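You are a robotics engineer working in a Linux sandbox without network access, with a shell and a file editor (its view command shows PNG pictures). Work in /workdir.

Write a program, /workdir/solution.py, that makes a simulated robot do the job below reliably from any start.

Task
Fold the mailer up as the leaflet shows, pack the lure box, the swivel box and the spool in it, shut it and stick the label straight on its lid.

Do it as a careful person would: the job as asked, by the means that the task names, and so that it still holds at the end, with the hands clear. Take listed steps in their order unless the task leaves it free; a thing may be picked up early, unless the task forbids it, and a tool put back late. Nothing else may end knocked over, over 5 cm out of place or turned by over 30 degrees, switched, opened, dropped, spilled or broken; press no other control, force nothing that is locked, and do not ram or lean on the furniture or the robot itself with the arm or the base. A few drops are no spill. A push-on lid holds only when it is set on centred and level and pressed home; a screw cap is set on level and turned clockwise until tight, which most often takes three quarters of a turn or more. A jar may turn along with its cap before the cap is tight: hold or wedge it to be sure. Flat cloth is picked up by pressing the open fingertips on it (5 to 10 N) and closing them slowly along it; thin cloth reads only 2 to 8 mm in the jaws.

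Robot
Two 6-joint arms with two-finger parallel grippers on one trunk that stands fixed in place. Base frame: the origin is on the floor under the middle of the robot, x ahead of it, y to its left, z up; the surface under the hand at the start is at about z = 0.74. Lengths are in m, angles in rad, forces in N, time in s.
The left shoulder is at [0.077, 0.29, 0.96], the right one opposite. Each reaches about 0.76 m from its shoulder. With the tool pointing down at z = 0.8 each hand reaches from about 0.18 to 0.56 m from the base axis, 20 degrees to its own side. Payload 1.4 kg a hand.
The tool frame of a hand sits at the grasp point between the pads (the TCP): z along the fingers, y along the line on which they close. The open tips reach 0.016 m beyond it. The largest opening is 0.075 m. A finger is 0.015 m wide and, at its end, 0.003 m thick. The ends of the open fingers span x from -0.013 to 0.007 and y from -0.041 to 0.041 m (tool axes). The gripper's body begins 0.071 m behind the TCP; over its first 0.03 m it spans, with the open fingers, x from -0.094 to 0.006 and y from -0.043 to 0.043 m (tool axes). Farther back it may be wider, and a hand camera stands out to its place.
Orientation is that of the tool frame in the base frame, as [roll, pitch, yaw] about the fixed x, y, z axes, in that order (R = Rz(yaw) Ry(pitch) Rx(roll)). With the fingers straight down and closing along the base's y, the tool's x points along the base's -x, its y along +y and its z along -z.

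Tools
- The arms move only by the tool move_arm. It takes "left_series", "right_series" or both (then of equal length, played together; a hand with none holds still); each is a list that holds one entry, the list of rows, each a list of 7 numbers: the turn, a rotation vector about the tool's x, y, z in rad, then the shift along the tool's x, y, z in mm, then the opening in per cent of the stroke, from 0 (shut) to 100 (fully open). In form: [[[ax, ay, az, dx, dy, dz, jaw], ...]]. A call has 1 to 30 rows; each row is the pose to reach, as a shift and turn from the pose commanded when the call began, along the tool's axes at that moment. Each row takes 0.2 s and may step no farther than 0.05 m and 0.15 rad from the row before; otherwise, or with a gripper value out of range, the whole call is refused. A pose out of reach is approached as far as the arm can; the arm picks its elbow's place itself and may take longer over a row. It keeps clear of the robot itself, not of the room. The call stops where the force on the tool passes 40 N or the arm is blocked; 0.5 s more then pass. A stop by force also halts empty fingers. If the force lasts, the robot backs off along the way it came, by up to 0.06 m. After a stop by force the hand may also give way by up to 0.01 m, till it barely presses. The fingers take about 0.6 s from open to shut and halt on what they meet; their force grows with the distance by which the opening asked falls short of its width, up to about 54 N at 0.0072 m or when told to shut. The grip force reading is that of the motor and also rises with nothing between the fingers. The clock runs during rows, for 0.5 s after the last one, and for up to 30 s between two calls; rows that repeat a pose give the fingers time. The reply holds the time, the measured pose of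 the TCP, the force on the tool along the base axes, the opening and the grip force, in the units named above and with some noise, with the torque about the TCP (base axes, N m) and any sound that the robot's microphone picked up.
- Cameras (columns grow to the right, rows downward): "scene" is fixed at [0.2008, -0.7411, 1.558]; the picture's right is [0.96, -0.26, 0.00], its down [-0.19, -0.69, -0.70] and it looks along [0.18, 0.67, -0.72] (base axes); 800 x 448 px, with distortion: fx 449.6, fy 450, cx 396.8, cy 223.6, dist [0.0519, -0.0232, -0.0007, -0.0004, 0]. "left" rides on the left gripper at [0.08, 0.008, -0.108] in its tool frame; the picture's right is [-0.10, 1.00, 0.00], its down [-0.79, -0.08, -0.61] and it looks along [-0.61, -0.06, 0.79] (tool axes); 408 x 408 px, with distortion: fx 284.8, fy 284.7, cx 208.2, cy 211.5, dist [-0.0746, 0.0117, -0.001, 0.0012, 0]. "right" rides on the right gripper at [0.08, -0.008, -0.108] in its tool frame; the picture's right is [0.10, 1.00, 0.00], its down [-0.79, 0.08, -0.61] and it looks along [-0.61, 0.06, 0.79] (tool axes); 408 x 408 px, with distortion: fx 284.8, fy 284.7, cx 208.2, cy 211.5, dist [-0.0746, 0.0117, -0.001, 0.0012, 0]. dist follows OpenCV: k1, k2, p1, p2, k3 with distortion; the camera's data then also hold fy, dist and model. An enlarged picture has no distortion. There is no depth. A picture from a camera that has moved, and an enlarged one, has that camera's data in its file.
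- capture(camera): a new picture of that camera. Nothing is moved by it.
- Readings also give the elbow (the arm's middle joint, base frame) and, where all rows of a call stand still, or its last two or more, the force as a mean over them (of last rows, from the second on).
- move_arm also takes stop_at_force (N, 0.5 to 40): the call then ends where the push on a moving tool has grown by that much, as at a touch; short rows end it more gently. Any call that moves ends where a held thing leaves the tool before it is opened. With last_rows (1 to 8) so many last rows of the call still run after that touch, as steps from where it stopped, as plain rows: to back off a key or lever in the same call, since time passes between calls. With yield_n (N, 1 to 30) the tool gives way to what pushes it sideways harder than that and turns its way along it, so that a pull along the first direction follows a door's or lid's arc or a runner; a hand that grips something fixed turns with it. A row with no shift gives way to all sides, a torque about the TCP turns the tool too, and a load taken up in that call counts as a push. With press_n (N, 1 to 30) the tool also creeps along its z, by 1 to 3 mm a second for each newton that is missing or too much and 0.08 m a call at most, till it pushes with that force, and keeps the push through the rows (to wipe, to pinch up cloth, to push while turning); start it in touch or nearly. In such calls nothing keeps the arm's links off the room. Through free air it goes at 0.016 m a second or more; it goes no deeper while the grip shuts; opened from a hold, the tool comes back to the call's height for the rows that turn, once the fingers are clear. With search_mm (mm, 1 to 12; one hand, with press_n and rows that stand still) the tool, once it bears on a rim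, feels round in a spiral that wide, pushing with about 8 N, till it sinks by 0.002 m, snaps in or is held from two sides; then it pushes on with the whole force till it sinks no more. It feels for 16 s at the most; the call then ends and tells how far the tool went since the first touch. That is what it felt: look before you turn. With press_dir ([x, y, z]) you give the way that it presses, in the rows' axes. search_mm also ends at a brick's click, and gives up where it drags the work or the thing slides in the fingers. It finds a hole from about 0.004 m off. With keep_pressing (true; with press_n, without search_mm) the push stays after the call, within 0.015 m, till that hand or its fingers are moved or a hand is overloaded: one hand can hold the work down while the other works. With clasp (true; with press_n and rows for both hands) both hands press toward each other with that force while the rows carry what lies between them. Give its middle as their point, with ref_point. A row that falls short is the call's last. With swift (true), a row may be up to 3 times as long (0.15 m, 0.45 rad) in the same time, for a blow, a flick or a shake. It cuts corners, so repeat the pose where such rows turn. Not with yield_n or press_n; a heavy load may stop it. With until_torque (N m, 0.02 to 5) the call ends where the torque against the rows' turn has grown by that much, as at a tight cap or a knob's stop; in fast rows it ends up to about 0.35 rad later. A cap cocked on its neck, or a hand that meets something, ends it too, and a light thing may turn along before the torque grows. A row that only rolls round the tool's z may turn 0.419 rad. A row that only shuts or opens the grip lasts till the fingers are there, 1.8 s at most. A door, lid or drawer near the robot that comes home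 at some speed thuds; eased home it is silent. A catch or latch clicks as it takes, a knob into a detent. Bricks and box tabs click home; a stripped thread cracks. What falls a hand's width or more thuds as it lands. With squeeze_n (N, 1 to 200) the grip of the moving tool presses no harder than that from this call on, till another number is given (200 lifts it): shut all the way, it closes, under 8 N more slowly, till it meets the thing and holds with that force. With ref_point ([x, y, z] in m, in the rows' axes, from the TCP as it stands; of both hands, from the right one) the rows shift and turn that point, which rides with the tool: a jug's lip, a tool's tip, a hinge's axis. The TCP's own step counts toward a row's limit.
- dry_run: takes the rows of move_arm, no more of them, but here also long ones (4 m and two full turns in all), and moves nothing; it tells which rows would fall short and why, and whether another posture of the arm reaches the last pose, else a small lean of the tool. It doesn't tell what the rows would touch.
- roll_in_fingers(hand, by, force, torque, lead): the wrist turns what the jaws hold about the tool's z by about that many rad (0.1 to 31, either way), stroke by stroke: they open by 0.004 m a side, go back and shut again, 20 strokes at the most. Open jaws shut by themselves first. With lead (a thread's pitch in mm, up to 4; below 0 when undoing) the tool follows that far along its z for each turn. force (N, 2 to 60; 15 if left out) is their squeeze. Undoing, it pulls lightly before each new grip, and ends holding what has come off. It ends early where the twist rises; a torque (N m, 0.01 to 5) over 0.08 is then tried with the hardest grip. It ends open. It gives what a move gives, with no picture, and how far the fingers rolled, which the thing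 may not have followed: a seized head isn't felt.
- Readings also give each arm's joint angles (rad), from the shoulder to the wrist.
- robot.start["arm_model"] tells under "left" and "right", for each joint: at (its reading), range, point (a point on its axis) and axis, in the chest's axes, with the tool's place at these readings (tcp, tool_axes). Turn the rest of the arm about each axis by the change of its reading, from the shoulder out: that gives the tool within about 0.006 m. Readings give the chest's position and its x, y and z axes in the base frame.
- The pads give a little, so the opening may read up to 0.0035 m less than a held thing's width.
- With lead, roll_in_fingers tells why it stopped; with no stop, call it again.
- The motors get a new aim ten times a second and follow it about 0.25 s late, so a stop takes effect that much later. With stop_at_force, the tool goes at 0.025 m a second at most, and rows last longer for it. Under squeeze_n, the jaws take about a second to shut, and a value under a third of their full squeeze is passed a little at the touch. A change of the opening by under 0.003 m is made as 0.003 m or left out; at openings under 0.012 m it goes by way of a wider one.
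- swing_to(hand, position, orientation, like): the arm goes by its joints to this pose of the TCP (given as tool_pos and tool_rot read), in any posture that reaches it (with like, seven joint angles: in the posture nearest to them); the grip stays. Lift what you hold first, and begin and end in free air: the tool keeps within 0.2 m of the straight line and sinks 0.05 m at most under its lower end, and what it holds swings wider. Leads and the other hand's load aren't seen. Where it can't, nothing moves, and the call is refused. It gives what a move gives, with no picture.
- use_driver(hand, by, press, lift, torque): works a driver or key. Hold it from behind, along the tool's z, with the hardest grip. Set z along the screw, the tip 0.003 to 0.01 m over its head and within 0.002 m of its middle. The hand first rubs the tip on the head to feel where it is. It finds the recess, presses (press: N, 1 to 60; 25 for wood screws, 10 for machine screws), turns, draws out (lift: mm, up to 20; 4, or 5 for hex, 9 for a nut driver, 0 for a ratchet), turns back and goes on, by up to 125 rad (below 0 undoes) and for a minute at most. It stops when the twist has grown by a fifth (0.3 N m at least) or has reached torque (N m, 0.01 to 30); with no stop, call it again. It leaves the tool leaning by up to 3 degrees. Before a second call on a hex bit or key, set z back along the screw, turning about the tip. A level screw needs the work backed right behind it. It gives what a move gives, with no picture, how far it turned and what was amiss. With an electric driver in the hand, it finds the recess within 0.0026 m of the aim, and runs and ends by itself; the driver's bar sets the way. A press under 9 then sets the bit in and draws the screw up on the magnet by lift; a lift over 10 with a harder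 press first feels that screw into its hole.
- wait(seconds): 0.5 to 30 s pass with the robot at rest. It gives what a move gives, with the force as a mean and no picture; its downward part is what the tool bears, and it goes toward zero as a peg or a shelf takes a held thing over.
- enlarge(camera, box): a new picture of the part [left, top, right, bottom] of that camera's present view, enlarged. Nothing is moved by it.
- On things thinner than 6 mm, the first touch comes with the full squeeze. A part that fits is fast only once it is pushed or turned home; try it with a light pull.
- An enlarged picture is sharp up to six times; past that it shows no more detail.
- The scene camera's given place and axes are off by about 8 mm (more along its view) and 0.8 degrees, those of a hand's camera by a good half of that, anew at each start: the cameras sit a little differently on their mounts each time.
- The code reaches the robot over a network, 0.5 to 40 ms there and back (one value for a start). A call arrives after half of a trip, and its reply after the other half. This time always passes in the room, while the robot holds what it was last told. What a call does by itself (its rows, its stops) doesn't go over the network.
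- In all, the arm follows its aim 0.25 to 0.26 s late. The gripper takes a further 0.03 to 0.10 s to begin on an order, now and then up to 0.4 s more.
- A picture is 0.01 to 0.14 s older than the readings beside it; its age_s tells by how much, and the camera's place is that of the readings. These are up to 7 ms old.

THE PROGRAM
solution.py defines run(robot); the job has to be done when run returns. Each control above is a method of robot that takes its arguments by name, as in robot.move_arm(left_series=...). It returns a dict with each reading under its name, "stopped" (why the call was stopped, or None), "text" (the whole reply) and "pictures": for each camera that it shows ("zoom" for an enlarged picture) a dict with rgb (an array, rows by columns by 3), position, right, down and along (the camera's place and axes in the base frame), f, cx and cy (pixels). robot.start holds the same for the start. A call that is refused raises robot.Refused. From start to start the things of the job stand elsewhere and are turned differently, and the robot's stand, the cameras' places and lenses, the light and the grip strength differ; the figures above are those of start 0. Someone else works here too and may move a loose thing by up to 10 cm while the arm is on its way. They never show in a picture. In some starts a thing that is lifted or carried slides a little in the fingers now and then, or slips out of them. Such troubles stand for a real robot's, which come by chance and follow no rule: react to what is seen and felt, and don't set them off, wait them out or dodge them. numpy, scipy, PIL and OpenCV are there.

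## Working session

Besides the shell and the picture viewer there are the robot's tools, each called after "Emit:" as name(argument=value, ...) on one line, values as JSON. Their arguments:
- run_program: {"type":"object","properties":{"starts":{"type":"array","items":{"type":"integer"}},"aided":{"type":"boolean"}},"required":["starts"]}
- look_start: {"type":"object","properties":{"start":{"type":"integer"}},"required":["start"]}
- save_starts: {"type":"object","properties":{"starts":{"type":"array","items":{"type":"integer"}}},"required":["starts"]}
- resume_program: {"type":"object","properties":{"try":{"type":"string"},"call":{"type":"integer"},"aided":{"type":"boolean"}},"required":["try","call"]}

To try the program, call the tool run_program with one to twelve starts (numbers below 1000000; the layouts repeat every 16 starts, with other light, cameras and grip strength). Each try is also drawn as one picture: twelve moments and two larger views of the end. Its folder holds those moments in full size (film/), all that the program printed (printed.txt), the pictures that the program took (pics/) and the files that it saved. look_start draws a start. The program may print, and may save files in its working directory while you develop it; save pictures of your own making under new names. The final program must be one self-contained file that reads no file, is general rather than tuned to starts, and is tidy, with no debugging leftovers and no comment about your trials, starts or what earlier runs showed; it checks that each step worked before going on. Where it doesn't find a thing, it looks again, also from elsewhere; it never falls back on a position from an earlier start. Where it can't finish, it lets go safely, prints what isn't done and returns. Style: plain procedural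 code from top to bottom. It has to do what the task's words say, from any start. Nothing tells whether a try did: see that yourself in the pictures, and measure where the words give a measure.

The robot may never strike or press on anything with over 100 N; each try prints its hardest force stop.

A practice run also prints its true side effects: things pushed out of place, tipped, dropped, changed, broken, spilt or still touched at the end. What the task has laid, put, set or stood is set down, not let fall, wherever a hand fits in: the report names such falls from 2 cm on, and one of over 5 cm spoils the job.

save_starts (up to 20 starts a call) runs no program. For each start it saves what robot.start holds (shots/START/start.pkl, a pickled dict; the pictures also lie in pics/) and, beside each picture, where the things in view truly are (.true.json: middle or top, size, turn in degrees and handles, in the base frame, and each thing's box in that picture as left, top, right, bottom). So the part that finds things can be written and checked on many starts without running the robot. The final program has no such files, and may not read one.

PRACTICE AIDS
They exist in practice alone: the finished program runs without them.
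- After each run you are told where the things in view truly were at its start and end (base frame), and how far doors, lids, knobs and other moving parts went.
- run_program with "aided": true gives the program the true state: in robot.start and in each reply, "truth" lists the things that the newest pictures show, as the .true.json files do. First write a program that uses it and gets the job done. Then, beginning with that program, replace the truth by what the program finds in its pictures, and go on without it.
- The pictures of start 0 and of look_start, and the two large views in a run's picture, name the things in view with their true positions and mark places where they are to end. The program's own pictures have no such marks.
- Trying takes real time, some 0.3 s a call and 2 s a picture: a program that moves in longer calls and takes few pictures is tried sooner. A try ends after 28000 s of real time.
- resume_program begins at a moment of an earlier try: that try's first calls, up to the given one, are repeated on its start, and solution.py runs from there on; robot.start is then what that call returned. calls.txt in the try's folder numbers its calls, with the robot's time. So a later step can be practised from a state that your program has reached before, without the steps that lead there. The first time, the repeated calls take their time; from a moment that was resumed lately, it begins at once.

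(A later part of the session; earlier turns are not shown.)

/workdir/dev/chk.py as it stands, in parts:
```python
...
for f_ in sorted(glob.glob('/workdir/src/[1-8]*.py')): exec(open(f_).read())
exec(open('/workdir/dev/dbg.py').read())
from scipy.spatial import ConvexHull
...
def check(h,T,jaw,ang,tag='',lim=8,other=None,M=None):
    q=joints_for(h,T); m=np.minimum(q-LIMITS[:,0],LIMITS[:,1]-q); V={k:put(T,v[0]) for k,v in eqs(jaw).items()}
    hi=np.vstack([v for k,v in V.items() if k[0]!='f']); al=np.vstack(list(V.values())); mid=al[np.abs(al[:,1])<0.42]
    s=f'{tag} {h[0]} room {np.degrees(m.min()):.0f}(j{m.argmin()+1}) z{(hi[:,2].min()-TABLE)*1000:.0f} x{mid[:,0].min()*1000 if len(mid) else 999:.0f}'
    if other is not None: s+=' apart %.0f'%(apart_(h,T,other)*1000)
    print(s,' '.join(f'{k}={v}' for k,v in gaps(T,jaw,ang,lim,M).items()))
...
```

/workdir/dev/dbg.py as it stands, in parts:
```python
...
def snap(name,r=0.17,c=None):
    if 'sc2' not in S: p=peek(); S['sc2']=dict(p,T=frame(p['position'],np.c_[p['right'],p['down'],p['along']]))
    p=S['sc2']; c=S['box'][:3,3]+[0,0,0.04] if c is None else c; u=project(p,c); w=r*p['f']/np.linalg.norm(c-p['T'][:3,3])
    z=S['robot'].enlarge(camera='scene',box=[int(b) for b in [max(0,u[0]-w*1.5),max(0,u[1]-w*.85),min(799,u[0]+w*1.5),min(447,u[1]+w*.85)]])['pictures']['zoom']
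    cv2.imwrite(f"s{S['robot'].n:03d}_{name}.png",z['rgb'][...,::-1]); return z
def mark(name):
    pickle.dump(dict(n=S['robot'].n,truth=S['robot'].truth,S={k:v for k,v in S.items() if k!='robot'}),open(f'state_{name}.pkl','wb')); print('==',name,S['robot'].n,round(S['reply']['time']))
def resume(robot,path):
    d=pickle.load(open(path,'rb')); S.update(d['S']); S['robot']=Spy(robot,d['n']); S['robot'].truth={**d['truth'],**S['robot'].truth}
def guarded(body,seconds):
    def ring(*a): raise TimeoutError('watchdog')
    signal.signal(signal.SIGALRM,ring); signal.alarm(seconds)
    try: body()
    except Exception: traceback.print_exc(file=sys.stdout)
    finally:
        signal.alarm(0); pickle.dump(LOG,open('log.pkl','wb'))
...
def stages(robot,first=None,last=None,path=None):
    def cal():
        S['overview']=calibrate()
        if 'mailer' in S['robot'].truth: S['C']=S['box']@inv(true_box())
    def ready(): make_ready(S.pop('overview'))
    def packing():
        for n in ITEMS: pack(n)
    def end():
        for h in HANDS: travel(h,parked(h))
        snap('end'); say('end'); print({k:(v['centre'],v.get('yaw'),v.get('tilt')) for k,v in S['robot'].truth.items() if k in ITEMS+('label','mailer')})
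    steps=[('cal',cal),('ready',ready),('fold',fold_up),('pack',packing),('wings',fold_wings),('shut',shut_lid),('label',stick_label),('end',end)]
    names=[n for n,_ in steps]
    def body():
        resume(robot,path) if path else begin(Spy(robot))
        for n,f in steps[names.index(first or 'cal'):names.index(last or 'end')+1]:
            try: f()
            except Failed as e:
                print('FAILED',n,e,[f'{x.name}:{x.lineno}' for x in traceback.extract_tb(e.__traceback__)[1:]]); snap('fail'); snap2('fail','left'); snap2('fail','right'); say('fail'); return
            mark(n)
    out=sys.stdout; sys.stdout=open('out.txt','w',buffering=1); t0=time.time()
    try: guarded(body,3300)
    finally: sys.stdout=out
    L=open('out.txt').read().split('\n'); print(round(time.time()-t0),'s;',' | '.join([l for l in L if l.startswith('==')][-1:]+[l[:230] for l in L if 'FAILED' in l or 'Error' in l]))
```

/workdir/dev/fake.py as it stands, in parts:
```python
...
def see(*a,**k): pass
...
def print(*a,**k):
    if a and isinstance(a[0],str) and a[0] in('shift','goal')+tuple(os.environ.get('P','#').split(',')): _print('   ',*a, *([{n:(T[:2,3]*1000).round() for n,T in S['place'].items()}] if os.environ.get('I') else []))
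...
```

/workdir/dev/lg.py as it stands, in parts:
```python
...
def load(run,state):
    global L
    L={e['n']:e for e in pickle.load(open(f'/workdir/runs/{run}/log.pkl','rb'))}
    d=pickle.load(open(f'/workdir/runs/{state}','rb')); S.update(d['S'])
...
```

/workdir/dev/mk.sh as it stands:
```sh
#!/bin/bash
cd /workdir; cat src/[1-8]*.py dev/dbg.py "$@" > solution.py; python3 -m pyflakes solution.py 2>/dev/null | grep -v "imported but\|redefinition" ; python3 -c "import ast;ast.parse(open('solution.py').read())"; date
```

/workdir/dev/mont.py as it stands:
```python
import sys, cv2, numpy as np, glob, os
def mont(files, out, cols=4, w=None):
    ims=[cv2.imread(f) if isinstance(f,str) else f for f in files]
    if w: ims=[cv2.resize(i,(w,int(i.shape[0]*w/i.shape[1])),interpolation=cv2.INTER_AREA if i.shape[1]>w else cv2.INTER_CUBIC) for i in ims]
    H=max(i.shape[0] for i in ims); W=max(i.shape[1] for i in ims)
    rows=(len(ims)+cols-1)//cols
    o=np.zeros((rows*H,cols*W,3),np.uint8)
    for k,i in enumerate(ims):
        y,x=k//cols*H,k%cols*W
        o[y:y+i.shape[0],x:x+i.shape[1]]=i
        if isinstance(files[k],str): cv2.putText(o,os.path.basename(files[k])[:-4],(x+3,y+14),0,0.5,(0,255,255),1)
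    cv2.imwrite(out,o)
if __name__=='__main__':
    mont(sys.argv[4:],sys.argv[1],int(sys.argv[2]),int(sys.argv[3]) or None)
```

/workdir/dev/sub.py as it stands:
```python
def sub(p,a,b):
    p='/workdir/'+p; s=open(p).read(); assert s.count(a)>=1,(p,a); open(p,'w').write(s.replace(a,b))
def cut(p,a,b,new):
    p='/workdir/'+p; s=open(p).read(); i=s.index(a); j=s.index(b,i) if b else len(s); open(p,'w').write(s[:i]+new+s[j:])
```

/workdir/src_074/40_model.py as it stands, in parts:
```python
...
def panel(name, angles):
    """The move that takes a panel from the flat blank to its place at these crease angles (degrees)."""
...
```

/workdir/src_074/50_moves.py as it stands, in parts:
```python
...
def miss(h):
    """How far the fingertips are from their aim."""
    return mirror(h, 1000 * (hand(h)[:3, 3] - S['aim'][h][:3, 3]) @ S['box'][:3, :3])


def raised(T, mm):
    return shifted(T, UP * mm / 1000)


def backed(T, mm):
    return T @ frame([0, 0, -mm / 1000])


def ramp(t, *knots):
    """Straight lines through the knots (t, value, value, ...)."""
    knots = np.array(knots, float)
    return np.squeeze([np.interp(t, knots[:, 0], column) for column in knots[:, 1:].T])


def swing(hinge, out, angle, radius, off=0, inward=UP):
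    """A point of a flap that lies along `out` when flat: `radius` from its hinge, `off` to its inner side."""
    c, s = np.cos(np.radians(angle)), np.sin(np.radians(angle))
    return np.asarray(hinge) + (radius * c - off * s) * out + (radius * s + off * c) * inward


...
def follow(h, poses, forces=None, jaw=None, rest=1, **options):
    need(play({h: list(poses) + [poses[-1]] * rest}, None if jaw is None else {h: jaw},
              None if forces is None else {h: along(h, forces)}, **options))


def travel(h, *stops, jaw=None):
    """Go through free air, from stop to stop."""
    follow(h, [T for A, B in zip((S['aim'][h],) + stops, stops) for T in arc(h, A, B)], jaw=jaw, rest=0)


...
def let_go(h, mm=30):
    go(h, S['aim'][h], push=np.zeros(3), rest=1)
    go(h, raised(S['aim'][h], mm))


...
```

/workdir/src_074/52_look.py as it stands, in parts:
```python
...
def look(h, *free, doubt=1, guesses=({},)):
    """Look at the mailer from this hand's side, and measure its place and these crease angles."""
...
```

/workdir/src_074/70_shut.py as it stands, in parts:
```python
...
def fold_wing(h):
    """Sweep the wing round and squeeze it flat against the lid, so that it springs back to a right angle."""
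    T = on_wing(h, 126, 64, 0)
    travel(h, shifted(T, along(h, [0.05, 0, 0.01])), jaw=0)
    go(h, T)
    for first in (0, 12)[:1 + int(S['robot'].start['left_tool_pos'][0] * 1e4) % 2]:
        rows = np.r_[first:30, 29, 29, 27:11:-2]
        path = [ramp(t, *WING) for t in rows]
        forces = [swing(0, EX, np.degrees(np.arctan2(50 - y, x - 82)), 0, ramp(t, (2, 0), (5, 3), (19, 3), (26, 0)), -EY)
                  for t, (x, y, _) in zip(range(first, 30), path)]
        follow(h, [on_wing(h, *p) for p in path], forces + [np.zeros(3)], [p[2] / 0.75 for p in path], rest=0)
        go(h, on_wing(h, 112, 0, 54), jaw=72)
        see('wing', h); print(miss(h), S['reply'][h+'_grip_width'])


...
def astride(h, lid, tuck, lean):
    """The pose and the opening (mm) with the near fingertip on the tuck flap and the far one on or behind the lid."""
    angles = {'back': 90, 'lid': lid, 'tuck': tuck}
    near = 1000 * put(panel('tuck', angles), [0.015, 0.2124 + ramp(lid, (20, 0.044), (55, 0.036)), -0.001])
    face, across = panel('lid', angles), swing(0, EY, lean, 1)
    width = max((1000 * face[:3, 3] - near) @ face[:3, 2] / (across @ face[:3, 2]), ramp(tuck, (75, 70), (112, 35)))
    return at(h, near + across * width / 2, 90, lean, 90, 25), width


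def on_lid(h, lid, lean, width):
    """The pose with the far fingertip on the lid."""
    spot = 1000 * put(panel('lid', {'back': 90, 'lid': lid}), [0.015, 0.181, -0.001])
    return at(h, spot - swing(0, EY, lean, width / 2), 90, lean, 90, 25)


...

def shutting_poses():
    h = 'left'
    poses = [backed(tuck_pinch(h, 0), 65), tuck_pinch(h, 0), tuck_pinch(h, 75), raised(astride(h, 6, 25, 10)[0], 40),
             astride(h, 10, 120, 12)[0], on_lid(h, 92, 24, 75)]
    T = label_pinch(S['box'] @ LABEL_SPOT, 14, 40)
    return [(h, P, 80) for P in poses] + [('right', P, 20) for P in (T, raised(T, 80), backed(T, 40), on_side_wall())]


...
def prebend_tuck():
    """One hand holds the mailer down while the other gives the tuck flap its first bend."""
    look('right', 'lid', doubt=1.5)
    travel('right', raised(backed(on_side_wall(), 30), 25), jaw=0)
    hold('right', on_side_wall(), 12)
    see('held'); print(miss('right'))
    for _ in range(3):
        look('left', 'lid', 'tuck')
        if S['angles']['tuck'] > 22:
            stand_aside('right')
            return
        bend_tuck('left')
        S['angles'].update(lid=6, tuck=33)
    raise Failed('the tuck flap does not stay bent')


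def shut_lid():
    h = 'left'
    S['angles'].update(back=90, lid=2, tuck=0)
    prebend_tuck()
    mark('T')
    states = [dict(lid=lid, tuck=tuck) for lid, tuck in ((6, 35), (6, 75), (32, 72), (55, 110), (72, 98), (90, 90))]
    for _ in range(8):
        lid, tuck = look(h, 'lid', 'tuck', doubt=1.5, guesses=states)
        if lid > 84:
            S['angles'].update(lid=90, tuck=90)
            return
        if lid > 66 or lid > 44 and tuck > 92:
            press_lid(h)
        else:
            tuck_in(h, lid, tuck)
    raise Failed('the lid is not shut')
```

```bash
cd /workdir && ls -ld --time-style=full-iso runs/06* runs/07[0-4]* | awk '{print $7,$9}' | cut -c1-8,19- | tr '\n' ';'; echo; for d in runs/06[2-9]* runs/070*; do echo "$d: $(head -2 $d/calls.txt | tr '\n' '|' | cut -c1-200)"; ls $d/state_* 2>/dev/null | xargs -n1 basename 2>/dev/null | tr '\n' ' '; echo; done
```

```text
23:18:39 runs/060_start0;23:23:49 runs/061_start0;23:33:10 runs/062_start0;23:40:15 runs/063_start0;23:45:26 runs/064_start0;23:49:18 runs/065_start0;00:04:52 runs/066_start1;00:04:04 runs/066_start11;00:04:05 runs/066_start12;00:04:40 runs/066_start2;00:04:53 runs/066_start3;00:04:01 runs/066_start5;00:04:47 runs/066_start7;00:04:02 runs/066_start8;00:17:13 runs/067_start10;00:17:19 runs/067_start13;00:17:07 runs/067_start14;00:17:37 runs/067_start15;00:18:00 runs/067_start4;00:17:51 runs/067_start6;00:17:06 runs/067_start9;00:50:11 runs/068_start0;00:39:50 runs/068_start10;00:37:41 runs/068_start7;01:00:42 runs/069_start0;01:03:04 runs/070_start0;01:36:48 runs/071_start0;01:23:00 runs/071_start1;01:15:01 runs/071_start12;01:22:38 runs/071_start13;01:13:17 runs/071_start2;01:10:51 runs/071_start3;01:14:10 runs/071_start6;01:14:59 runs/071_start7;02:04:48 runs/072_start0;02:16:59 runs/072_start1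;02:10:37 runs/072_start10;02:04:35 runs/072_start12;02:22:25 runs/072_start13;02:19:33 runs/072_start14;02:03:27 runs/072_start2;02:04:30 runs/072_start3;02:12:43 runs/072_start5;02:03:17 runs/072_start6;02:25:14 runs/072_start7;02:15:25 runs/072_start8;02:52:51 runs/073_start0;02:49:50 runs/073_start14;02:49:00 runs/073_start2;02:51:08 runs/073_start4;02:49:54 runs/073_start6;02:50:13 runs/073_start9;03:08:10 runs/074_start0;03:09:48 runs/074_start11;03:08:09 runs/074_start14;03:07:44 runs/074_start16;03:07:39 runs/074_start4;03:09:20 runs/074_start6;03:12:04 runs/074_start7;
runs/062_start0: 1 4.2 s move_arm|2 9.1 s move_arm|

runs/063_start0: 1 4.2 s move_arm|2 9.1 s move_arm|
state_W2.pkl 
runs/064_start0: 1 4.2 s move_arm|2 9.1 s move_arm|
state_S.pkl state_T.pkl state_in.pkl 
runs/065_start0: 1 4.2 s move_arm|2 9.1 s move_arm|
state_S.pkl 
runs/066_start1: 1 4.2 s move_arm|2 8.3 s move_arm|
state_cal.pkl 
runs/066_start11: 1 3.3 s move_arm|2 7.5 s move_arm|
state_cal.pkl 
runs/066_start12: 1 4.2 s move_arm|2 8.3 s move_arm|
state_cal.pkl 
runs/066_start2: 1 4.4 s move_arm|2 8.5 s move_arm|
state_cal.pkl 
runs/066_start3: 1 3.8 s move_arm|2 7.9 s move_arm|
state_cal.pkl 
runs/066_start5: 1 4.2 s move_arm|2 8.3 s move_arm|
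state_cal.pkl 
runs/066_start7: 1 3.6 s move_arm|2 7.7 s move_arm|
state_cal.pkl 
runs/066_start8: 1 3.5 s move_arm|2 7.7 s move_arm|
state_cal.pkl 
runs/067_start10: 1 3.0 s move_arm|2 6.1 s move_arm|
state_cal.pkl 
runs/067_start13: 1 3.4 s move_arm|2 6.5 s move_arm|
state_cal.pkl 
runs/067_start14: 1 3.4 s move_arm|2 6.5 s move_arm|
state_cal.pkl 
runs/067_start15: 1 3.0 s move_arm|2 6.1 s move_arm|
state_cal.pkl 
runs/067_start4: 1 1.8 s move_arm|2 4.9 s move_arm|
state_cal.pkl 
runs/067_start6: 1 3.2 s move_arm|2 6.3 s move_arm|
state_cal.pkl 
runs/067_start9: 1 3.4 s move_arm|2 6.5 s move_arm|
state_cal.pkl 
runs/068_start0: 1 3.2 s move_arm|2 6.3 s move_arm|
state_E2.pkl state_H1.pkl state_H2.pkl state_P.pkl state_V.pkl state_cal.pkl state_cleared.pkl state_ready.pkl 
runs/068_start10: 1 3.0 s move_arm|2 6.1 s move_arm|
state_cal.pkl state_cleared.pkl 
runs/068_start7: 1 2.8 s move_arm|2 5.9 s move_arm|
state_cal.pkl state_cleared.pkl 
runs/069_start0: 1 3.2 s move_arm|2 3.2 s dry_run|

runs/070_start0: 1 3.2 s move_arm|2 3.2 s dry_run|
```

```bash
cd /workdir && cp -r src src_075 && cat > /tmp/p1.py <<'EOF'
exec(open('dev/sub.py').read())
f='src/70_shut.py'
sub(f,"""    for first in (0, 12)[:1 + int(S['robot'].start['left_tool_pos'][0] * 1e4) % 2]:""","""    for first in (0, 12):""")
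sub(f,"ramp(lid, (20, 0.044), (55, 0.036))","ramp(lid, (20, 0.044), (55, 0.04))")
cut(f,"def on_lid(","def shutting_poses",'''def on_lid(h, lid, lean, width, radius):
    """The pose with the far fingertip on the lid, `radius` from its hinge."""
    spot = 1000 * put(panel('lid', {'back': 90, 'lid': lid}), [0.015, 0.1205 + radius / 1000, -0.001])
    return at(h, spot - swing(0, EY, lean, width / 2), 90, lean, 90, 25)


def tuck_in(h, lid, tuck):
    """Curl the tuck flap under the lid and lower it behind the front wall. The far finger goes on to push the lid down."""
    knots = [(0, lid, tuck - 8, 10, 0, 0), (2, lid + 1, tuck, 10, 0, 0), (6, 8, 55, 10, 0.6, 3), (10, 7, 75, 10, 2.4, 6),
             (15, 7, 100, 10, 2.4, 5.5), (19, 10, 120, 12, 1.2, 4.5), (24, 36, 124, 18, 0, 4.7), (30, 62, 124, 26, 0, 5.5)]
    path = [ramp(t, *knots) for t in range(31)]
    poses, widths = zip(*[astride(h, *p[:3]) for p in path])
    travel(h, raised(poses[0], 40), jaw=widths[0] / 0.75)
    go(h, poses[0])
    follow(h, poses, [[0, p[3], -p[4]] for p in path], np.array(widths) / 0.75, rest=0)
    see('in'); snap('in'); print(miss(h), S['reply'][h+'_grip_width'], widths[-1])
    knots = [(0, 62, 26, widths[-1], 0, 5.5), (3, 66, 15, 50, -0.8, 6.5), (6, 71, 8, 64, -1, 7), (9, 80, 8, 75, -0.5, 9), (13, 93, 8, 75, 0, 12)]
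    for rows in (range(1, 4), range(4, 7), range(7, 10), range(10, 16)):
        path = [ramp(t, *knots) for t in rows]
        follow(h, [on_lid(h, *p[:3], 46) for p in path], [[0, p[3], -p[4]] for p in path], [p[2] / 0.75 for p in path], rest=0)
        see('on'); snap('on'); print(miss(h), S['reply'][h+'_grip_width'])
    let_go(h, 50)


def press_lid(h):
    angles = np.arange(53, 94, 4)
    travel(h, raised(on_lid(h, 50, 16, 75, 62), 40), jaw=100)
    go(h, on_lid(h, 50, 16, 75, 62), step=0.012)
    follow(h, [on_lid(h, a, 16, 75, 62) for a in angles], [-ramp(a, (53, 2), (62, 7), (92, 12)) * UP for a in angles], 100, rest=2)
    see('down'); snap('down'); print(miss(h))
    let_go(h, 50)


''')
sub(f,"on_lid(h, 92, 24, 75)]","on_lid(h, 92, 8, 75, 46)]")
sub(f,'''def shut_lid():
    h = 'left'
    S['angles'].update(back=90, lid=2, tuck=0)
    prebend_tuck()
    mark('T')
''','''def shut_lid():
    h = 'left'
''')
sub(f,'''    look('right', 'lid', doubt=1.5)
    travel('right', raised(backed(on_side''','''    S['angles'].update(back=90, lid=2, tuck=0)
    look('right', 'lid', doubt=1.5)
    travel('right', raised(backed(on_side''')
sub('dev/dbg.py',"('shut',shut_lid)","('T',prebend_tuck),('shut',shut_lid)")
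sub('dev/dbg.py',"guarded(body,3300)","guarded(body,LIMIT)")
sub('dev/dbg.py',"LOG=[]","LOG=[]; LIMIT=3900")
EOF
python3 /tmp/p1.py; cat dev/sub.py; grep -n "shut_lid" dev/fake.py
cat > /tmp/t.py <<'EOF'
exec(open('/workdir/dev/lg.py').read())
load('075_start31','075_start31/state_T.pkl')
h='left'; A=dict(S['angles'])
P,w=astride(h,62,124,26); print(w,(inv(S['box'])@P)[:3,3]*1000,(inv(S['box'])@on_lid(h,62,26,w,46))[:3,3]*1000)
check(h,P,w/.75,{**A,'lid':62,'tuck':124},'in',15)
knots = [(0, 62, 26, w, 0, 5.5), (3, 66, 15, 50, -0.8, 6.5), (6, 71, 8, 64, -1, 7), (9, 80, 8, 75, -0.5, 9), (13, 93, 8, 75, 0, 12)]
for t in range(14):
    p=ramp(t,*knots); check(h,on_lid(h,*p[:3],46),p[2]/.75,{**A,'lid':p[0],'tuck':ramp(p[0],(62,110),(90,90))},str(t),15)
EOF
python3 /tmp/t.py
```

```text
def sub(p,a,b):
    p='/workdir/'+p; s=open(p).read(); assert s.count(a)>=1,(p,a); open(p,'w').write(s.replace(a,b))
def cut(p,a,b,new):
    p='/workdir/'+p; s=open(p).read(); i=s.index(a); j=s.index(b,i) if b else len(s); open(p,'w').write(s[:i]+new+s[j:])
69:        fold_wings(); shut_lid(); S['w']=0.0002; stick_label()
44.57197489249077 [-15.  -11.9  87.4] [-15.  -12.   88.5]
in l room 72(j3) z96 x311 front=f-1:10 lid=f+1:-1 tuck=f-1:0
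0 l room 72(j3) z97 x311 front=f-1:10 lid=f+1:0 tuck=f-1:-3
1 l room 70(j3) z99 x319 front=f-1:8 lid=f+1:0 tuck=f-1:-3
2 l room 67(j4) z101 x328 front=f-1:6 lid=f+1:0 tuck=f-1:-2
3 l room 64(j4) z104 x336 front=f-1:4 lid=f+1:0 tuck=f-1:-1
4 l room 63(j4) z104 x340 front=f-1:3 lid=f+1:0 tuck=f-1:4
5 l room 61(j4) z105 x341 front=f-1:4 lid=f+1:0 tuck=f-1:7
6 l room 59(j4) z106 x342 front=f-1:8 lid=f+1:0 tuck=f-1:12
7 l room 60(j4) z103 x339 front=f-1:12 lid=f+1:0 tuck=f-1:15
8 l room 61(j4) z100 x337 lid=f+1:-0
9 l room 61(j4) z97 x335 lid=f+1:-0
10 l room 62(j4) z95 x334 lid=f+1:-0
11 l room 62(j4) z92 x334 lid=f+1:-0
12 l room 63(j4) z89 x334 lid=f+1:-0
13 l room 63(j4) z87 x334 lid=f+1:-0
```

```bash
cd /workdir && cat > /tmp/p2.py <<'EOF'
exec(open('dev/sub.py').read())
f='src/70_shut.py'
sub(f,"(3, 66, 15, 50, -0.8, 6.5), (6, 71, 8, 64, -1, 7), (9, 80, 8, 75, -0.5, 9), (13, 93, 8, 75, 0, 12)]","(3, 63, 11, 49, -0.8, 6.2), (6, 67, 2, 66, -1, 6.5), (9, 78, 3, 75, -0.5, 8), (13, 93, 8, 75, 0, 12)]")
sub('dev/fake.py',"shut_lid()","prebend_tuck(); shut_lid()")
EOF
python3 /tmp/p2.py; cat > dev/e41.py <<'EOF'
def run(robot):
    def body():
        resume(robot,'/workdir/runs/075_start31/state_T.pkl')
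        shut_lid(); mark('shut')
    guarded(body,2400)
EOF
ls runs/075_start31/state_T.pkl; grep -n "pickle.load\|runs/" dev/e3[89].py | head -5; dev/mk.sh dev/e41.py
```

```text
runs/075_start31/state_T.pkl
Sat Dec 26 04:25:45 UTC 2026grep: dev/e3[89].py: No such file or directory
```

```bash
cd /workdir && grep -h "resume(\|path=\|stages(" dev/e3*.py | head -5; sed -n '333,336p' runs/075_start31/calls.txt; python3 -c "
import pickle;d=pickle.load(open('runs/075_start31/state_T.pkl','rb'));print(d['n'])"
```

```text
        resume(robot,'/workdir/runs/051_start0/state_S.pkl'); h='right'
        resume(robot,'/workdir/runs/056_start0/state_pinched.pkl'); h='right'
        resume(robot,'/workdir/runs/058_start0/state_free.pkl'); h='right'
        resume(robot,'/workdir/runs/060_start0/state_U2.pkl')
        resume(robot,'/workdir/runs/064_start0/state_T.pkl')
333 661.0 s move_arm
334 664.1 s move_arm
335 665.0 s move_arm
336 665.1 s capture
334
```

Emit:
resume_program(try="075_start31", call=334, aided=true)

```text
start 31: the program ran to its end; ended at 795 s after 121 calls; force stops 0; side effects: tackle mailer flap is still touched; picture: runs/076_start31/film.png
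truly, at the start (base frame, m): mailer middle [0.375, -0.062, 0.741], turned -99.0 degrees; lure box middle [0.56, 0.316, 0.748], turned 125.0 degrees; mailer inside top [0.379, -0.063, 0.743], turned -99.0 degrees; swivel box middle [0.45, 0.324, 0.748], turned 16.0 degrees; spool middle [0.543, 0.095, 0.748], turned 102.0 degrees; label middle [0.34, -0.455, 0.815], turned -110.0 degrees; mailer right front ear middle [0.277, -0.159, 0.741], turned to -0.0 degrees (shut 90.0, open 0.0); mailer front wall middle [0.293, -0.049, 0.741], turned to -0.0 degrees (shut 90.0, open 0.0); mailer left front ear middle [0.311, 0.06, 0.741], turned to -0.0 degrees (shut 90.0, open 0.0); mailer left wall top middle [0.402, 0.106, 0.741], turned to 0.0 degrees (shut 90.0, open 0.0); mailer left inner wall middle [0.408, 0.144, 0.741], turned to 0.0 degrees (shut 90.0, open 0.0); mailer right outer wall middle [0.355, -0.19, 0.741], turned to -0.0 degrees (shut 90.0, open 0.0); mailer left outer wall middle [0.396, 0.066, 0.741], turned to -0.0 degrees (shut 90.0, open 0.0); mailer right wall top middle [0.349, -0.23, 0.741], turned to 0.0 degrees (shut 90.0, open 0.0); mailer right inner wall middle [0.343, -0.268, 0.741], turned to 0.0 degrees (shut 90.0, open 0.0); mailer right back ear middle [0.439, -0.184, 0.741], turned to 0.0 degrees (shut 90.0, open 0.0)
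truly, at the end (base frame, m): mailer middle [0.383, -0.174, 0.741], turned -29.0 degrees; label middle [0.34, -0.455, 0.815], turned -110.0 degrees; mailer lid middle [0.386, -0.167, 0.839], turned to 57.3 degrees (shut 90.0, open 0.0); mailer tuck flap middle [0.355, -0.226, 0.844], turned to 65.2 degrees (shut 90.0, open 0.0); mailer left lid wing middle [0.308, -0.139, 0.815], turned to 88.7 degrees (shut 90.0, open 0.0); mailer left wall top middle [0.304, -0.13, 0.815], turned to 82.4 degrees (shut 90.0, open 0.0); mailer front wall middle [0.36, -0.215, 0.778], turned to 90.8 degrees (shut 90.0, open 0.0); mailer left inner wall middle [0.307, -0.132, 0.78], turned to 97.0 degrees (shut 90.0, open 0.0); mailer left front ear middle [0.291, -0.153, 0.776], turned to 89.4 degrees (shut 90.0, open 0.0); mailer left outer wall middle [0.301, -0.129, 0.778], turned to 89.7 degrees (shut 90.0, open 0.0); mailer back wall middle [0.406, -0.133, 0.778], turned to 91.0 degrees (shut 90.0, open 0.0); mailer right lid wing middle [0.453, -0.218, 0.815], turned to 88.7 degrees (shut 90.0, open 0.0); mailer right wall top middle [0.462, -0.217, 0.815], turned to 90.3 degrees (shut 90.0, open 0.0); mailer right front ear middle [0.449, -0.24, 0.776], turned to 89.4 degrees (shut 90.0, open 0.0); mailer right inner wall middle [0.459, -0.215, 0.779], turned to 89.1 degrees (shut 90.0, open 0.0); mailer right outer wall middle [0.465, -0.219, 0.778], turned to 89.6 degrees (shut 90.0, open 0.0)
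truly, parts that move: mailer right front ear turns from 90 (shut) to 0 (open) degrees: -0 at the start, -0 to 165.5 on the way, 89.4 at the end; mailer front wall turns from 90 (shut) to 0 (open) degrees: -0 at the start, -0.3 to 91.1 on the way, 90.8 at the end; mailer left front ear turns from 90 (shut) to 0 (open) degrees: -0 at the start, -0 to 166.3 on the way, 89.4 at the end; mailer left wall top turns from 90 (shut) to 0 (open) degrees: 0 at the start, 0 to 92.2 on the way, 82.4 at the end; mailer left inner wall turns from 90 (shut) to 0 (open) degrees: 0 at the start, 0 to 109.1 on the way, 97 at the end; mailer right outer wall turns from 90 (shut) to 0 (open) degrees: -0 at the start, -0 to 90.2 on the way, 89.6 at the end; mailer left outer wall turns from 90 (shut) to 0 (open) degrees: -0 at the start, -0 to 89.9 on the way, 89.7 at the end; mailer right wall top turns from 90 (shut) to 0 (open) degrees: 0 at the start, -0.1 to 93 on the way, 90.3 at the end
~=89 rbe~=89 rO~=90 rT=90 rI~=89 rW=89
[13.2  9.8 -2.2] 0.0745
[419] on: M(393,-99,741,y-38,t0) F=91 B=91 Lid=87 Tuck=40 lfe=89 lbe=89 lO=90 lT=82 lI=97 lW=89 rfe~=89 rbe~=89 rO~=90 rT=90 rI~=89 rW=89
[13.2  9.3 15.1] 0.0743
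  [424] look l 0.95 M(384,-132,-36) err(-4,1,-0.3) Lid=56/54 Tuck=55/56
[429] in: M(395,-128,741,y-34,t0) F=91 B=91 Lid=85 Tuck=58 lfe=89 lbe=89 lO=90 lT=82 lI=97 lW=89 rfe~=89 rbe~=89 rO~=90 rT=90 rI~=89 rW=89
[8.  5.6 7. ] 0.0437 44.57197489249077
[432] on: M(395,-128,741,y-34,t0) F=91 B=91 Lid=86 Tuck=55 lfe=89 lbe=89 lO=90 lT=82 lI=97 lW=89 rfe~=89 rbe~=89 rO~=90 rT=90 rI~=89 rW=89
[ 9.1 13.3 -3.4] 0.0474
[435] on: M(384,-147,741,y-32,t0) F=91 B=91 Lid=86 Tuck=54 lfe=89 lbe=89 lO=90 lT=82 lI=97 lW=89 rfe~=89 rbe~=89 rO~=90 rT=90 rI~=89 rW=89
[ 6.7 10.6 -7.3] 0.0658
[438] on: M(380,-159,741,y-31,t0) F=91 B=91 Lid=86 Tuck=54 lfe=89 lbe=89 lO=90 lT=82 lI=97 lW=89 rfe~=89 rbe~=89 rO~=90 rT=90 rI~=89 rW=89
[3.8 9.7 0.9] 0.0747
[441] on: M(380,-159,741,y-31,t0) F=91 B=91 Lid=86 Tuck=45 lfe=89 lbe=89 lO=90 lT=82 lI=97 lW=89 rfe~=89 rbe~=89 rO~=90 rT=90 rI~=89 rW=89
[ 4.1  9.3 17. ] 0.0745
  ! 445 None ['left hand out of reach, approached as far as the arm can: row 9 (row 9: joint 4 at its end (1 is at the shoulder); short by 0.011 m and 0.017 rad)']
  [449] look l 0.88 M(371,-189,-31) err(-7,1,0.1) Lid=55/54 Tuck=54/56
  ! 452 None ['left hand out of reach, approached as far as the arm can: row 3 (row 3: the arm would meet the other arm; short by 0.006 m and 0.0 rad)']
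Traceback (most recent call last):
  File "solution.py", line 2027, in guarded
    try: body()
         ~~~~^^
  File "solution.py", line 2111, in body
    shut_lid(); mark('shut')
    ~~~~~~~~^^
  File "solution.py", line 1841, in shut_lid
    tuck_in(h, lid, tuck)
    ~~~~~~~^^^^^^^^^^^^^^
  File "solution.py", line 1763, in tuck_in
    follow(h, poses, [[0, p[3], -p[4]] for p in path], np.array(widths) / 0.75, rest=0)
    ~~~~~~^^^^^^^^^^^^^^^^^^^^^^^^^^^^^^^^^^^^^^^^^^^^^^^^^^^^^^^^^^^^^^^^^^^^^^^^^^^^^
  File "solution.py", line 923, in follow
    need(play({h: list(poses) + [poses[-1]] * rest}, None if jaw is None else {h: jaw},
    ~~~~^^^^^^^^^^^^^^^^^^^^^^^^^^^^^^^^^^^^^^^^^^^^^^^^^^^^^^^^^^^^^^^^^^^^^^^^^^^^^^^
  File "solution.py", line 915, in need
    raise Failed(what)
<run_path>.Failed: a move was cut short
```

```bash
cd /workdir; ls runs/076_start31 | head -30; sed -E 's/lfe.*lW/lW/; s/rfe.*rW/rW/' runs/076_start31/printed.txt | head -30; python3 dev/mont.py v/a.png 3 520 $(ls runs/076_start31/s3*.png | head -6)
```

```text
calls.txt
film
film.png
log.pkl
look336.jpg
look336.pkl
look358.jpg
look358.pkl
look380.jpg
look380.pkl
look402.jpg
look402.pkl
look424.jpg
look424.pkl
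look449.jpg
look449.pkl
pics
printed.txt
s342_in.png
s345_on.png
s348_on.png
s351_on.png
s354_on.png
s364_in.png
s367_on.png
s370_on.png
s373_on.png
s376_on.png
s386_in.png
s389_on.png
  [336] look l 1.00 M(474,-15,-65) err(-1,-3,-0.3) Lid=6/5 Tuck=39/40
[341] in: M(485,-3,741,y-64,t0) F=90 B=91 Lid=51 Tuck=130 lW=89 rW~=88
[0.9 0.6 3.1] 0.0435 44.57197489249077
[344] on: M(485,-3,741,y-64,t0) F=90 B=91 Lid=51 Tuck=122 lW=89 rW~=88
[0.5 4.5 1.6] 0.0481
[347] on: M(485,-3,741,y-64,t0) F=89 B=91 Lid=50 Tuck=111 lW=89 rW~=88
[-0.2 11.9 -2.2] 0.066
[350] on: M(485,-3,741,y-64,t0) F=89 B=91 Lid=52 Tuck=111 lW=89 rW~=88
[-1.3 20.6 -0.6] 0.075
[353] on: M(485,-3,741,y-64,t0) F=88 B=91 Lid=58 Tuck=110 lW=89 rW~=88
[-1.3 21.5  5.5] 0.075
  [358] look l 0.97 M(466,-26,-68) err(-2,-2,-0.0) Lid=33/34 Tuck=72/71
[363] in: M(471,-15,741,y-65,t0) F=91 B=91 Lid=86 Tuck=49 lW=89 rW~=88
[11.1  0.   1.5] 0.0451 44.57197489249077
[366] on: M(471,-15,741,y-65,t0) F=91 B=91 Lid=86 Tuck=48 lW=89 rW~=88
[11.2  7.1 -7.6] 0.0478
[369] on: M(450,-26,741,y-61,t0) F=91 B=91 Lid=86 Tuck=52 lW=89 rW~=88
[  8.    2.1 -11.8] 0.066
[372] on: M(445,-26,741,y-60,t0) F=91 B=91 Lid=86 Tuck=52 lW=89 rW~=88
[ 9.9  7.4 -3.3] 0.0743
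[375] on: M(445,-26,741,y-60,t0) F=91 B=91 Lid=87 Tuck=40 lW=89 rW~=88
[10.4  7.  11.5] 0.0743
  [380] look l 0.96 M(434,-54,-59) err(-1,-1,0.1) Lid=55/53 Tuck=57/56
[385] in: M(442,-44,741,y-56,t0) F=91 B=91 Lid=86 Tuck=52 lW=89 rW=89
[12.6  1.1  4. ] 0.043 44.57197489249077
[388] on: M(442,-45,742,y-55,t0) F=91 B=91 Lid=86 Tuck=52 lW=89 rW=89
[12.7  8.7 -6.3] 0.0483
[391] on: M(427,-58,743,y-52,t2) F=91 B=91 Lid=86 Tuck=52 lW=89 rW=89
[ 9.3  5.3 -9.9] 0.066
[394] on: M(421,-61,741,y-50,t0) F=91 B=91 Lid=86 Tuck=49 lW=89 rW=89
```

View /workdir/v/a.png

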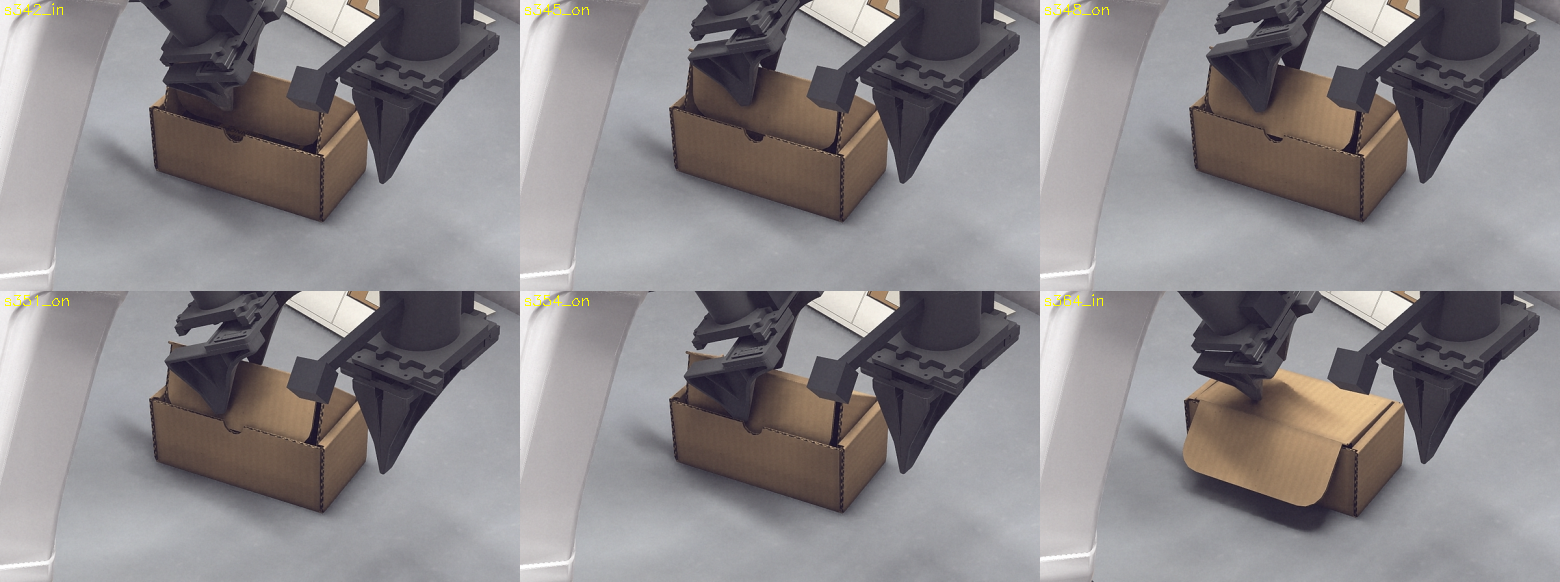

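```bash
cd /workdir && cat > dev/e41.py <<'EOF'
S['mute']=('lfe','lbe','lO','lT','lI','rfe','rbe','rO','rT','rI','B')
def tuck_x(h, lid, tuck):
    knots = [(0, lid, tuck - 8, 10, 0, 0), (2, lid + 1, tuck, 10, 0, 0), (6, 8, 55, 10, 0.6, 3), (10, 7, 75, 10, 2.4, 6),
             (15, 7, 100, 10, 2.4, 5.5), (19, 10, 120, 12, 1.2, 4.5), (22, 25, 122, 16, -1.2, 4), (26, 44, 122, 23, -1, 4.5), (30, 62, 122, 28, 0, 5.5)]
    path = [ramp(t, *knots) for t in range(31)]
    poses, widths = zip(*[astride(h, *p[:3]) for p in path])
    travel(h, raised(poses[0], 40), jaw=widths[0] / 0.75)
    go(h, poses[0])
    F=[[0, p[3], -p[4]] for p in path]; J=np.array(widths) / 0.75
    for a,b in ((0,11),(11,20),(20,31)):
        follow(h, poses[a:b], F[a:b], J[a:b], rest=0)
        see('in'); print(miss(h), S['reply'][h+'_grip_width'], round(widths[b-1]))
    knots = [(0, 62, 28, widths[-1], 0, 5.5), (4, 72, 12, 44, -0.5, 9), (8, 84, 0, 47, -0.5, 10), (11, 88, 0, 75, 0, 11), (13, 93, 4, 75, 0, 12)]
    for rows in (range(1, 5), range(5, 9), range(9, 16)):
        path = [ramp(t, *knots) for t in rows]
        follow(h, [on_lid(h, *p[:3], 48) for p in path], [[0, p[3], -p[4]] for p in path], [p[2] / 0.75 for p in path], rest=0)
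        see('on'); print(miss(h), S['reply'][h+'_grip_width'])
    snap('on')
    let_go(h, 50); see('free')
def run(robot):
    def body():
        resume(robot,'/workdir/runs/075_start31/state_T.pkl'); h='left'
        lid,tuck=look(h,'lid','tuck',doubt=1.5)
        tuck_x(h,lid,tuck); mark('shut')
    guarded(body,400)
EOF
dev/mk.sh dev/e41.py
```

```text
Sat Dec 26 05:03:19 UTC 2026
```

Emit:
resume_program(try="075_start31", call=334, aided=true)

```text
start 31: the program ran to its end; ended at 672 s after 6 calls; force stops 0; side effects: tackle mailer flap is still touched; picture: runs/077_start31/film.png
truly, at the start (base frame, m): mailer middle [0.375, -0.062, 0.741], turned -99.0 degrees; lure box middle [0.56, 0.316, 0.748], turned 125.0 degrees; mailer inside top [0.379, -0.063, 0.743], turned -99.0 degrees; swivel box middle [0.45, 0.324, 0.748], turned 16.0 degrees; spool middle [0.543, 0.095, 0.748], turned 102.0 degrees; label middle [0.34, -0.455, 0.815], turned -110.0 degrees; mailer right front ear middle [0.277, -0.159, 0.741], turned to -0.0 degrees (shut 90.0, open 0.0); mailer front wall middle [0.293, -0.049, 0.741], turned to -0.0 degrees (shut 90.0, open 0.0); mailer left front ear middle [0.311, 0.06, 0.741], turned to -0.0 degrees (shut 90.0, open 0.0); mailer left wall top middle [0.402, 0.106, 0.741], turned to 0.0 degrees (shut 90.0, open 0.0); mailer left inner wall middle [0.408, 0.144, 0.741], turned to 0.0 degrees (shut 90.0, open 0.0); mailer right outer wall middle [0.355, -0.19, 0.741], turned to -0.0 degrees (shut 90.0, open 0.0); mailer left outer wall middle [0.396, 0.066, 0.741], turned to -0.0 degrees (shut 90.0, open 0.0); mailer right wall top middle [0.349, -0.23, 0.741], turned to 0.0 degrees (shut 90.0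, open 0.0); mailer right inner wall middle [0.343, -0.268, 0.741], turned to 0.0 degrees (shut 90.0, open 0.0); mailer right back ear middle [0.439, -0.184, 0.741], turned to 0.0 degrees (shut 90.0, open 0.0)
truly, at the end (base frame, m): mailer middle [0.483, -0.003, 0.742], turned -64.0 degrees; lure box middle [0.487, 0.001, 0.768], turned 118.0 degrees; mailer inside top [0.487, -0.001, 0.743], turned -64.0 degrees; swivel box middle [0.476, 0.034, 0.751], turned 26.0 degrees; spool middle [0.5, -0.022, 0.752], turned -154.0 degrees; label middle [0.34, -0.455, 0.815], turned -110.0 degrees; mailer tuck flap middle [0.479, -0.005, 0.907], turned to 73.8 degrees (shut 90.0, open 0.0); mailer lid middle [0.517, 0.014, 0.859], turned to 11.5 degrees (shut 90.0, open 0.0); mailer left lid wing middle [0.458, 0.078, 0.852], turned to 87.1 degrees (shut 90.0, open 0.0); mailer right lid wing middle [0.531, -0.072, 0.853], turned to 87.6 degrees (shut 90.0, open 0.0); mailer left wall top middle [0.444, 0.078, 0.815], turned to 82.6 degrees (shut 90.0, open 0.0); mailer back wall middle [0.526, 0.018, 0.778], turned to 90.4 degrees (shut 90.0, open 0.0); mailer left inner wall middle [0.445, 0.075, 0.78], turned to 96.8 degrees (shut 90.0, open 0.0); mailer right wall top middle [0.523, -0.084, 0.814], turned to 90.8 degrees (shut 90.0, open 0.0); mailer left outer wall middle [0.442, 0.081, 0.778], turned to 89.7 degrees (shut 90.0, open 0.0); mailer front wall middle [0.44, -0.024, 0.778], turned to 89.5 degrees (shut 90.0, open 0.0)
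truly, parts that move: mailer right front ear turns from 90 (shut) to 0 (open) degrees: -0 at the start, -0 to 89.4 on the way, 89.4 at the end; mailer front wall turns from 90 (shut) to 0 (open) degrees: -0 at the start, -0 to 89.5 on the way, 89.5 at the end; mailer left front ear turns from 90 (shut) to 0 (open) degrees: -0 at the start, -0 to -0 on the way, -0 at the end; mailer left wall top turns from 90 (shut) to 0 (open) degrees: 0 at the start, 0 to 82.7 on the way, 82.6 at the end; mailer left inner wall turns from 90 (shut) to 0 (open) degrees: 0 at the start, 0 to 96.8 on the way, 96.8 at the end; mailer right outer wall turns from 90 (shut) to 0 (open) degrees: -0 at the start, -0 to 89.6 on the way, 89.6 at the end; mailer left outer wall turns from 90 (shut) to 0 (open) degrees: -0 at the start, -0 to 89.7 on the way, 89.7 at the end; mailer right wall top turns from 90 (shut) to 0 (open) degrees: 0 at the start, 0 to 90.9 on the way, 90.8 at the end
  [336] look l 1.00 M(474,-15,-65) err(-0,-3,-0.3) Lid=6/5 Tuck=39/40
[340] in: M(483,-3,742,y-64,t0) F=90 Lid=12 Tuck=74 lW=87 rW=88
Traceback (most recent call last):
  File "solution.py", line 2027, in guarded
    try: body()
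         ~~~~^^
  File "solution.py", line 2131, in body
    tuck_x(h,lid,tuck); mark('shut')
    ~~~~~~^^^^^^^^^^^^
  File "solution.py", line 2119, in tuck_x
    see('in'); print(miss(h), S['reply'][h+'_grip_width'], round(widths[b-1]))
                                                           ~~~~~^^^^^^^^^^^^^
TypeError: type numpy.ndarray doesn't define __round__ method
```

```bash
cd /workdir && sed -i 's/round(widths\[b-1\])/int(widths[b-1])/' dev/e41.py && dev/mk.sh dev/e41.py
```

```text
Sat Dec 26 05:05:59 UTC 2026
```

Emit:
resume_program(try="075_start31", call=334, aided=true)

```text
start 31: the program ran to its end; ended at 685 s after 20 calls; force stops 0; side effects: none; picture: runs/078_start31/film.png
truly, at the start (base frame, m): mailer middle [0.375, -0.062, 0.741], turned -99.0 degrees; lure box middle [0.56, 0.316, 0.748], turned 125.0 degrees; mailer inside top [0.379, -0.063, 0.743], turned -99.0 degrees; swivel box middle [0.45, 0.324, 0.748], turned 16.0 degrees; spool middle [0.543, 0.095, 0.748], turned 102.0 degrees; label middle [0.34, -0.455, 0.815], turned -110.0 degrees; mailer right front ear middle [0.277, -0.159, 0.741], turned to -0.0 degrees (shut 90.0, open 0.0); mailer front wall middle [0.293, -0.049, 0.741], turned to -0.0 degrees (shut 90.0, open 0.0); mailer left front ear middle [0.311, 0.06, 0.741], turned to -0.0 degrees (shut 90.0, open 0.0); mailer left wall top middle [0.402, 0.106, 0.741], turned to 0.0 degrees (shut 90.0, open 0.0); mailer left inner wall middle [0.408, 0.144, 0.741], turned to 0.0 degrees (shut 90.0, open 0.0); mailer right outer wall middle [0.355, -0.19, 0.741], turned to -0.0 degrees (shut 90.0, open 0.0); mailer left outer wall middle [0.396, 0.066, 0.741], turned to -0.0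 degrees (shut 90.0, open 0.0); mailer right wall top middle [0.349, -0.23, 0.741], turned to 0.0 degrees (shut 90.0, open 0.0); mailer right inner wall middle [0.343, -0.268, 0.741], turned to 0.0 degrees (shut 90.0, open 0.0); mailer right back ear middle [0.439, -0.184, 0.741], turned to 0.0 degrees (shut 90.0, open 0.0)
truly, at the end (base frame, m): mailer middle [0.492, 0.001, 0.741], turned -64.0 degrees; lure box middle [0.493, 0.004, 0.768], turned 119.0 degrees; mailer inside top [0.495, 0.003, 0.743], turned -64.0 degrees; swivel box middle [0.483, 0.038, 0.751], turned 26.0 degrees; spool middle [0.507, -0.019, 0.751], turned -154.0 degrees; label middle [0.34, -0.455, 0.815], turned -110.0 degrees; mailer lid middle [0.492, 0.001, 0.812], turned to 91.5 degrees (shut 90.0, open 0.0); mailer front wall middle [0.449, -0.021, 0.778], turned to 89.3 degrees (shut 90.0, open 0.0); mailer tuck flap middle [0.452, -0.019, 0.777], turned to 88.1 degrees (shut 90.0, open 0.0); mailer left wall top middle [0.452, 0.081, 0.815], turned to 82.0 degrees (shut 90.0, open 0.0); mailer left lid wing middle [0.458, 0.076, 0.786], turned to 89.2 degrees (shut 90.0, open 0.0); mailer left front ear middle [0.427, 0.069, 0.777], turned to 89.4 degrees (shut 90.0, open 0.0); mailer left inner wall middle [0.453, 0.078, 0.78], turned to 97.3 degrees (shut 90.0, open 0.0); mailer left outer wall middle [0.45, 0.084, 0.778], turned to 89.7 degrees (shut 90.0, open 0.0); mailer right wall top middle [0.532, -0.08, 0.815], turned to 89.8 degrees (shut 90.0, open 0.0); mailer back wall middle [0.534, 0.022, 0.778], turned to 91.0 degrees (shut 90.0, open 0.0)
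truly, parts that move: mailer right front ear turns from 90 (shut) to 0 (open) degrees: -0 at the start, -0 to 89.4 on the way, 89.4 at the end; mailer front wall turns from 90 (shut) to 0 (open) degrees: -0 at the start, -0 to 89.5 on the way, 89.3 at the end; mailer left front ear turns from 90 (shut) to 0 (open) degrees: -0 at the start, -0 to 89.4 on the way, 89.4 at the end; mailer left wall top turns from 90 (shut) to 0 (open) degrees: 0 at the start, 0 to 82.7 on the way, 82 at the end; mailer left inner wall turns from 90 (shut) to 0 (open) degrees: 0 at the start, 0 to 97.3 on the way, 97.3 at the end; mailer right outer wall turns from 90 (shut) to 0 (open) degrees: -0 at the start, -0 to 89.6 on the way, 89.6 at the end; mailer left outer wall turns from 90 (shut) to 0 (open) degrees: -0 at the start, -0 to 89.7 on the way, 89.7 at the end; mailer right wall top turns from 90 (shut) to 0 (open) degrees: 0 at the start, 0 to 90.9 on the way, 89.8 at the end
  [336] look l 1.00 M(474,-15,-65) err(-0,-3,-0.3) Lid=6/5 Tuck=39/40
[340] in: M(483,-3,742,y-64,t0) F=90 Lid=12 Tuck=73 lW=87 rW=88
[ 4.7  3.6 -7. ] 0.0702 70
[342] in: M(483,-3,741,y-64,t0) F=90 Lid=18 Tuck=117 lW=87 rW=88
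[ 2.9 -3.3  0.7] 0.0405 40
[344] in: M(485,-3,741,y-64,t0) F=89 Lid=70 Tuck=106 lW=89 rW=89
[  2.7 -10.8  -5.2] 0.0435 44
[346] on: M(487,-2,741,y-64,t0) F=88 Lid=84 Tuck=95 lW=89 rW=89
[ 1.3 -5.  -9.7] 0.0432
[348] on: M(487,-2,741,y-64,t0) F=88 Lid=92 Tuck=88 lW=89 rW=89
[ 2.  -0.2 -8.7] 0.0458
[350] on: M(492,1,741,y-64,t0) F=89 Lid=92 Tuck=88 lW=89 rW=89
[ 1.8  4.6 -3.3] 0.075
[354] free: M(492,1,741,y-64,t0) F=89 Lid=92 Tuck=88 lW=89 rW~=89
== shut 354 685
```

```bash
cd /workdir && sed -i 's/(22, 25, 122, 16, -1.2, 4), (26, 44, 122, 23, -1, 4.5), (30, 62, 122, 28, 0, 5.5)/(24, 36, 124, 18, 0, 4.7), (30, 62, 124, 26, 0, 5.5)/; s/(0, 62, 28, widths/(0, 62, 26, widths/; s/((0,11),(11,20),(20,31))/((0,31),)/; s/tuck_x(h,lid,tuck); mark(.shut.)/tuck_x(h,lid,tuck); mark("shut")\n        if true_angles()["lid"]>85: S["angles"].update(lid=90,tuck=90); look(h,"lid","tuck",doubt=1.5); S["angles"].update(lid=90,tuck=90); stick_label(); mark("label"); snap("end")/; s/guarded(body,400)/guarded(body,700)/' dev/e41.py && tail -8 dev/e41.py && dev/mk.sh dev/e41.py
```

```text
    let_go(h, 50); see('free')
def run(robot):
    def body():
        resume(robot,'/workdir/runs/075_start31/state_T.pkl'); h='left'
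        lid,tuck=look(h,'lid','tuck',doubt=1.5)
        tuck_x(h,lid,tuck); mark("shut")
        if true_angles()["lid"]>85: S["angles"].update(lid=90,tuck=90); look(h,"lid","tuck",doubt=1.5); S["angles"].update(lid=90,tuck=90); stick_label(); mark("label"); snap("end")
    guarded(body,700)
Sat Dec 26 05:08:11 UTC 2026
```

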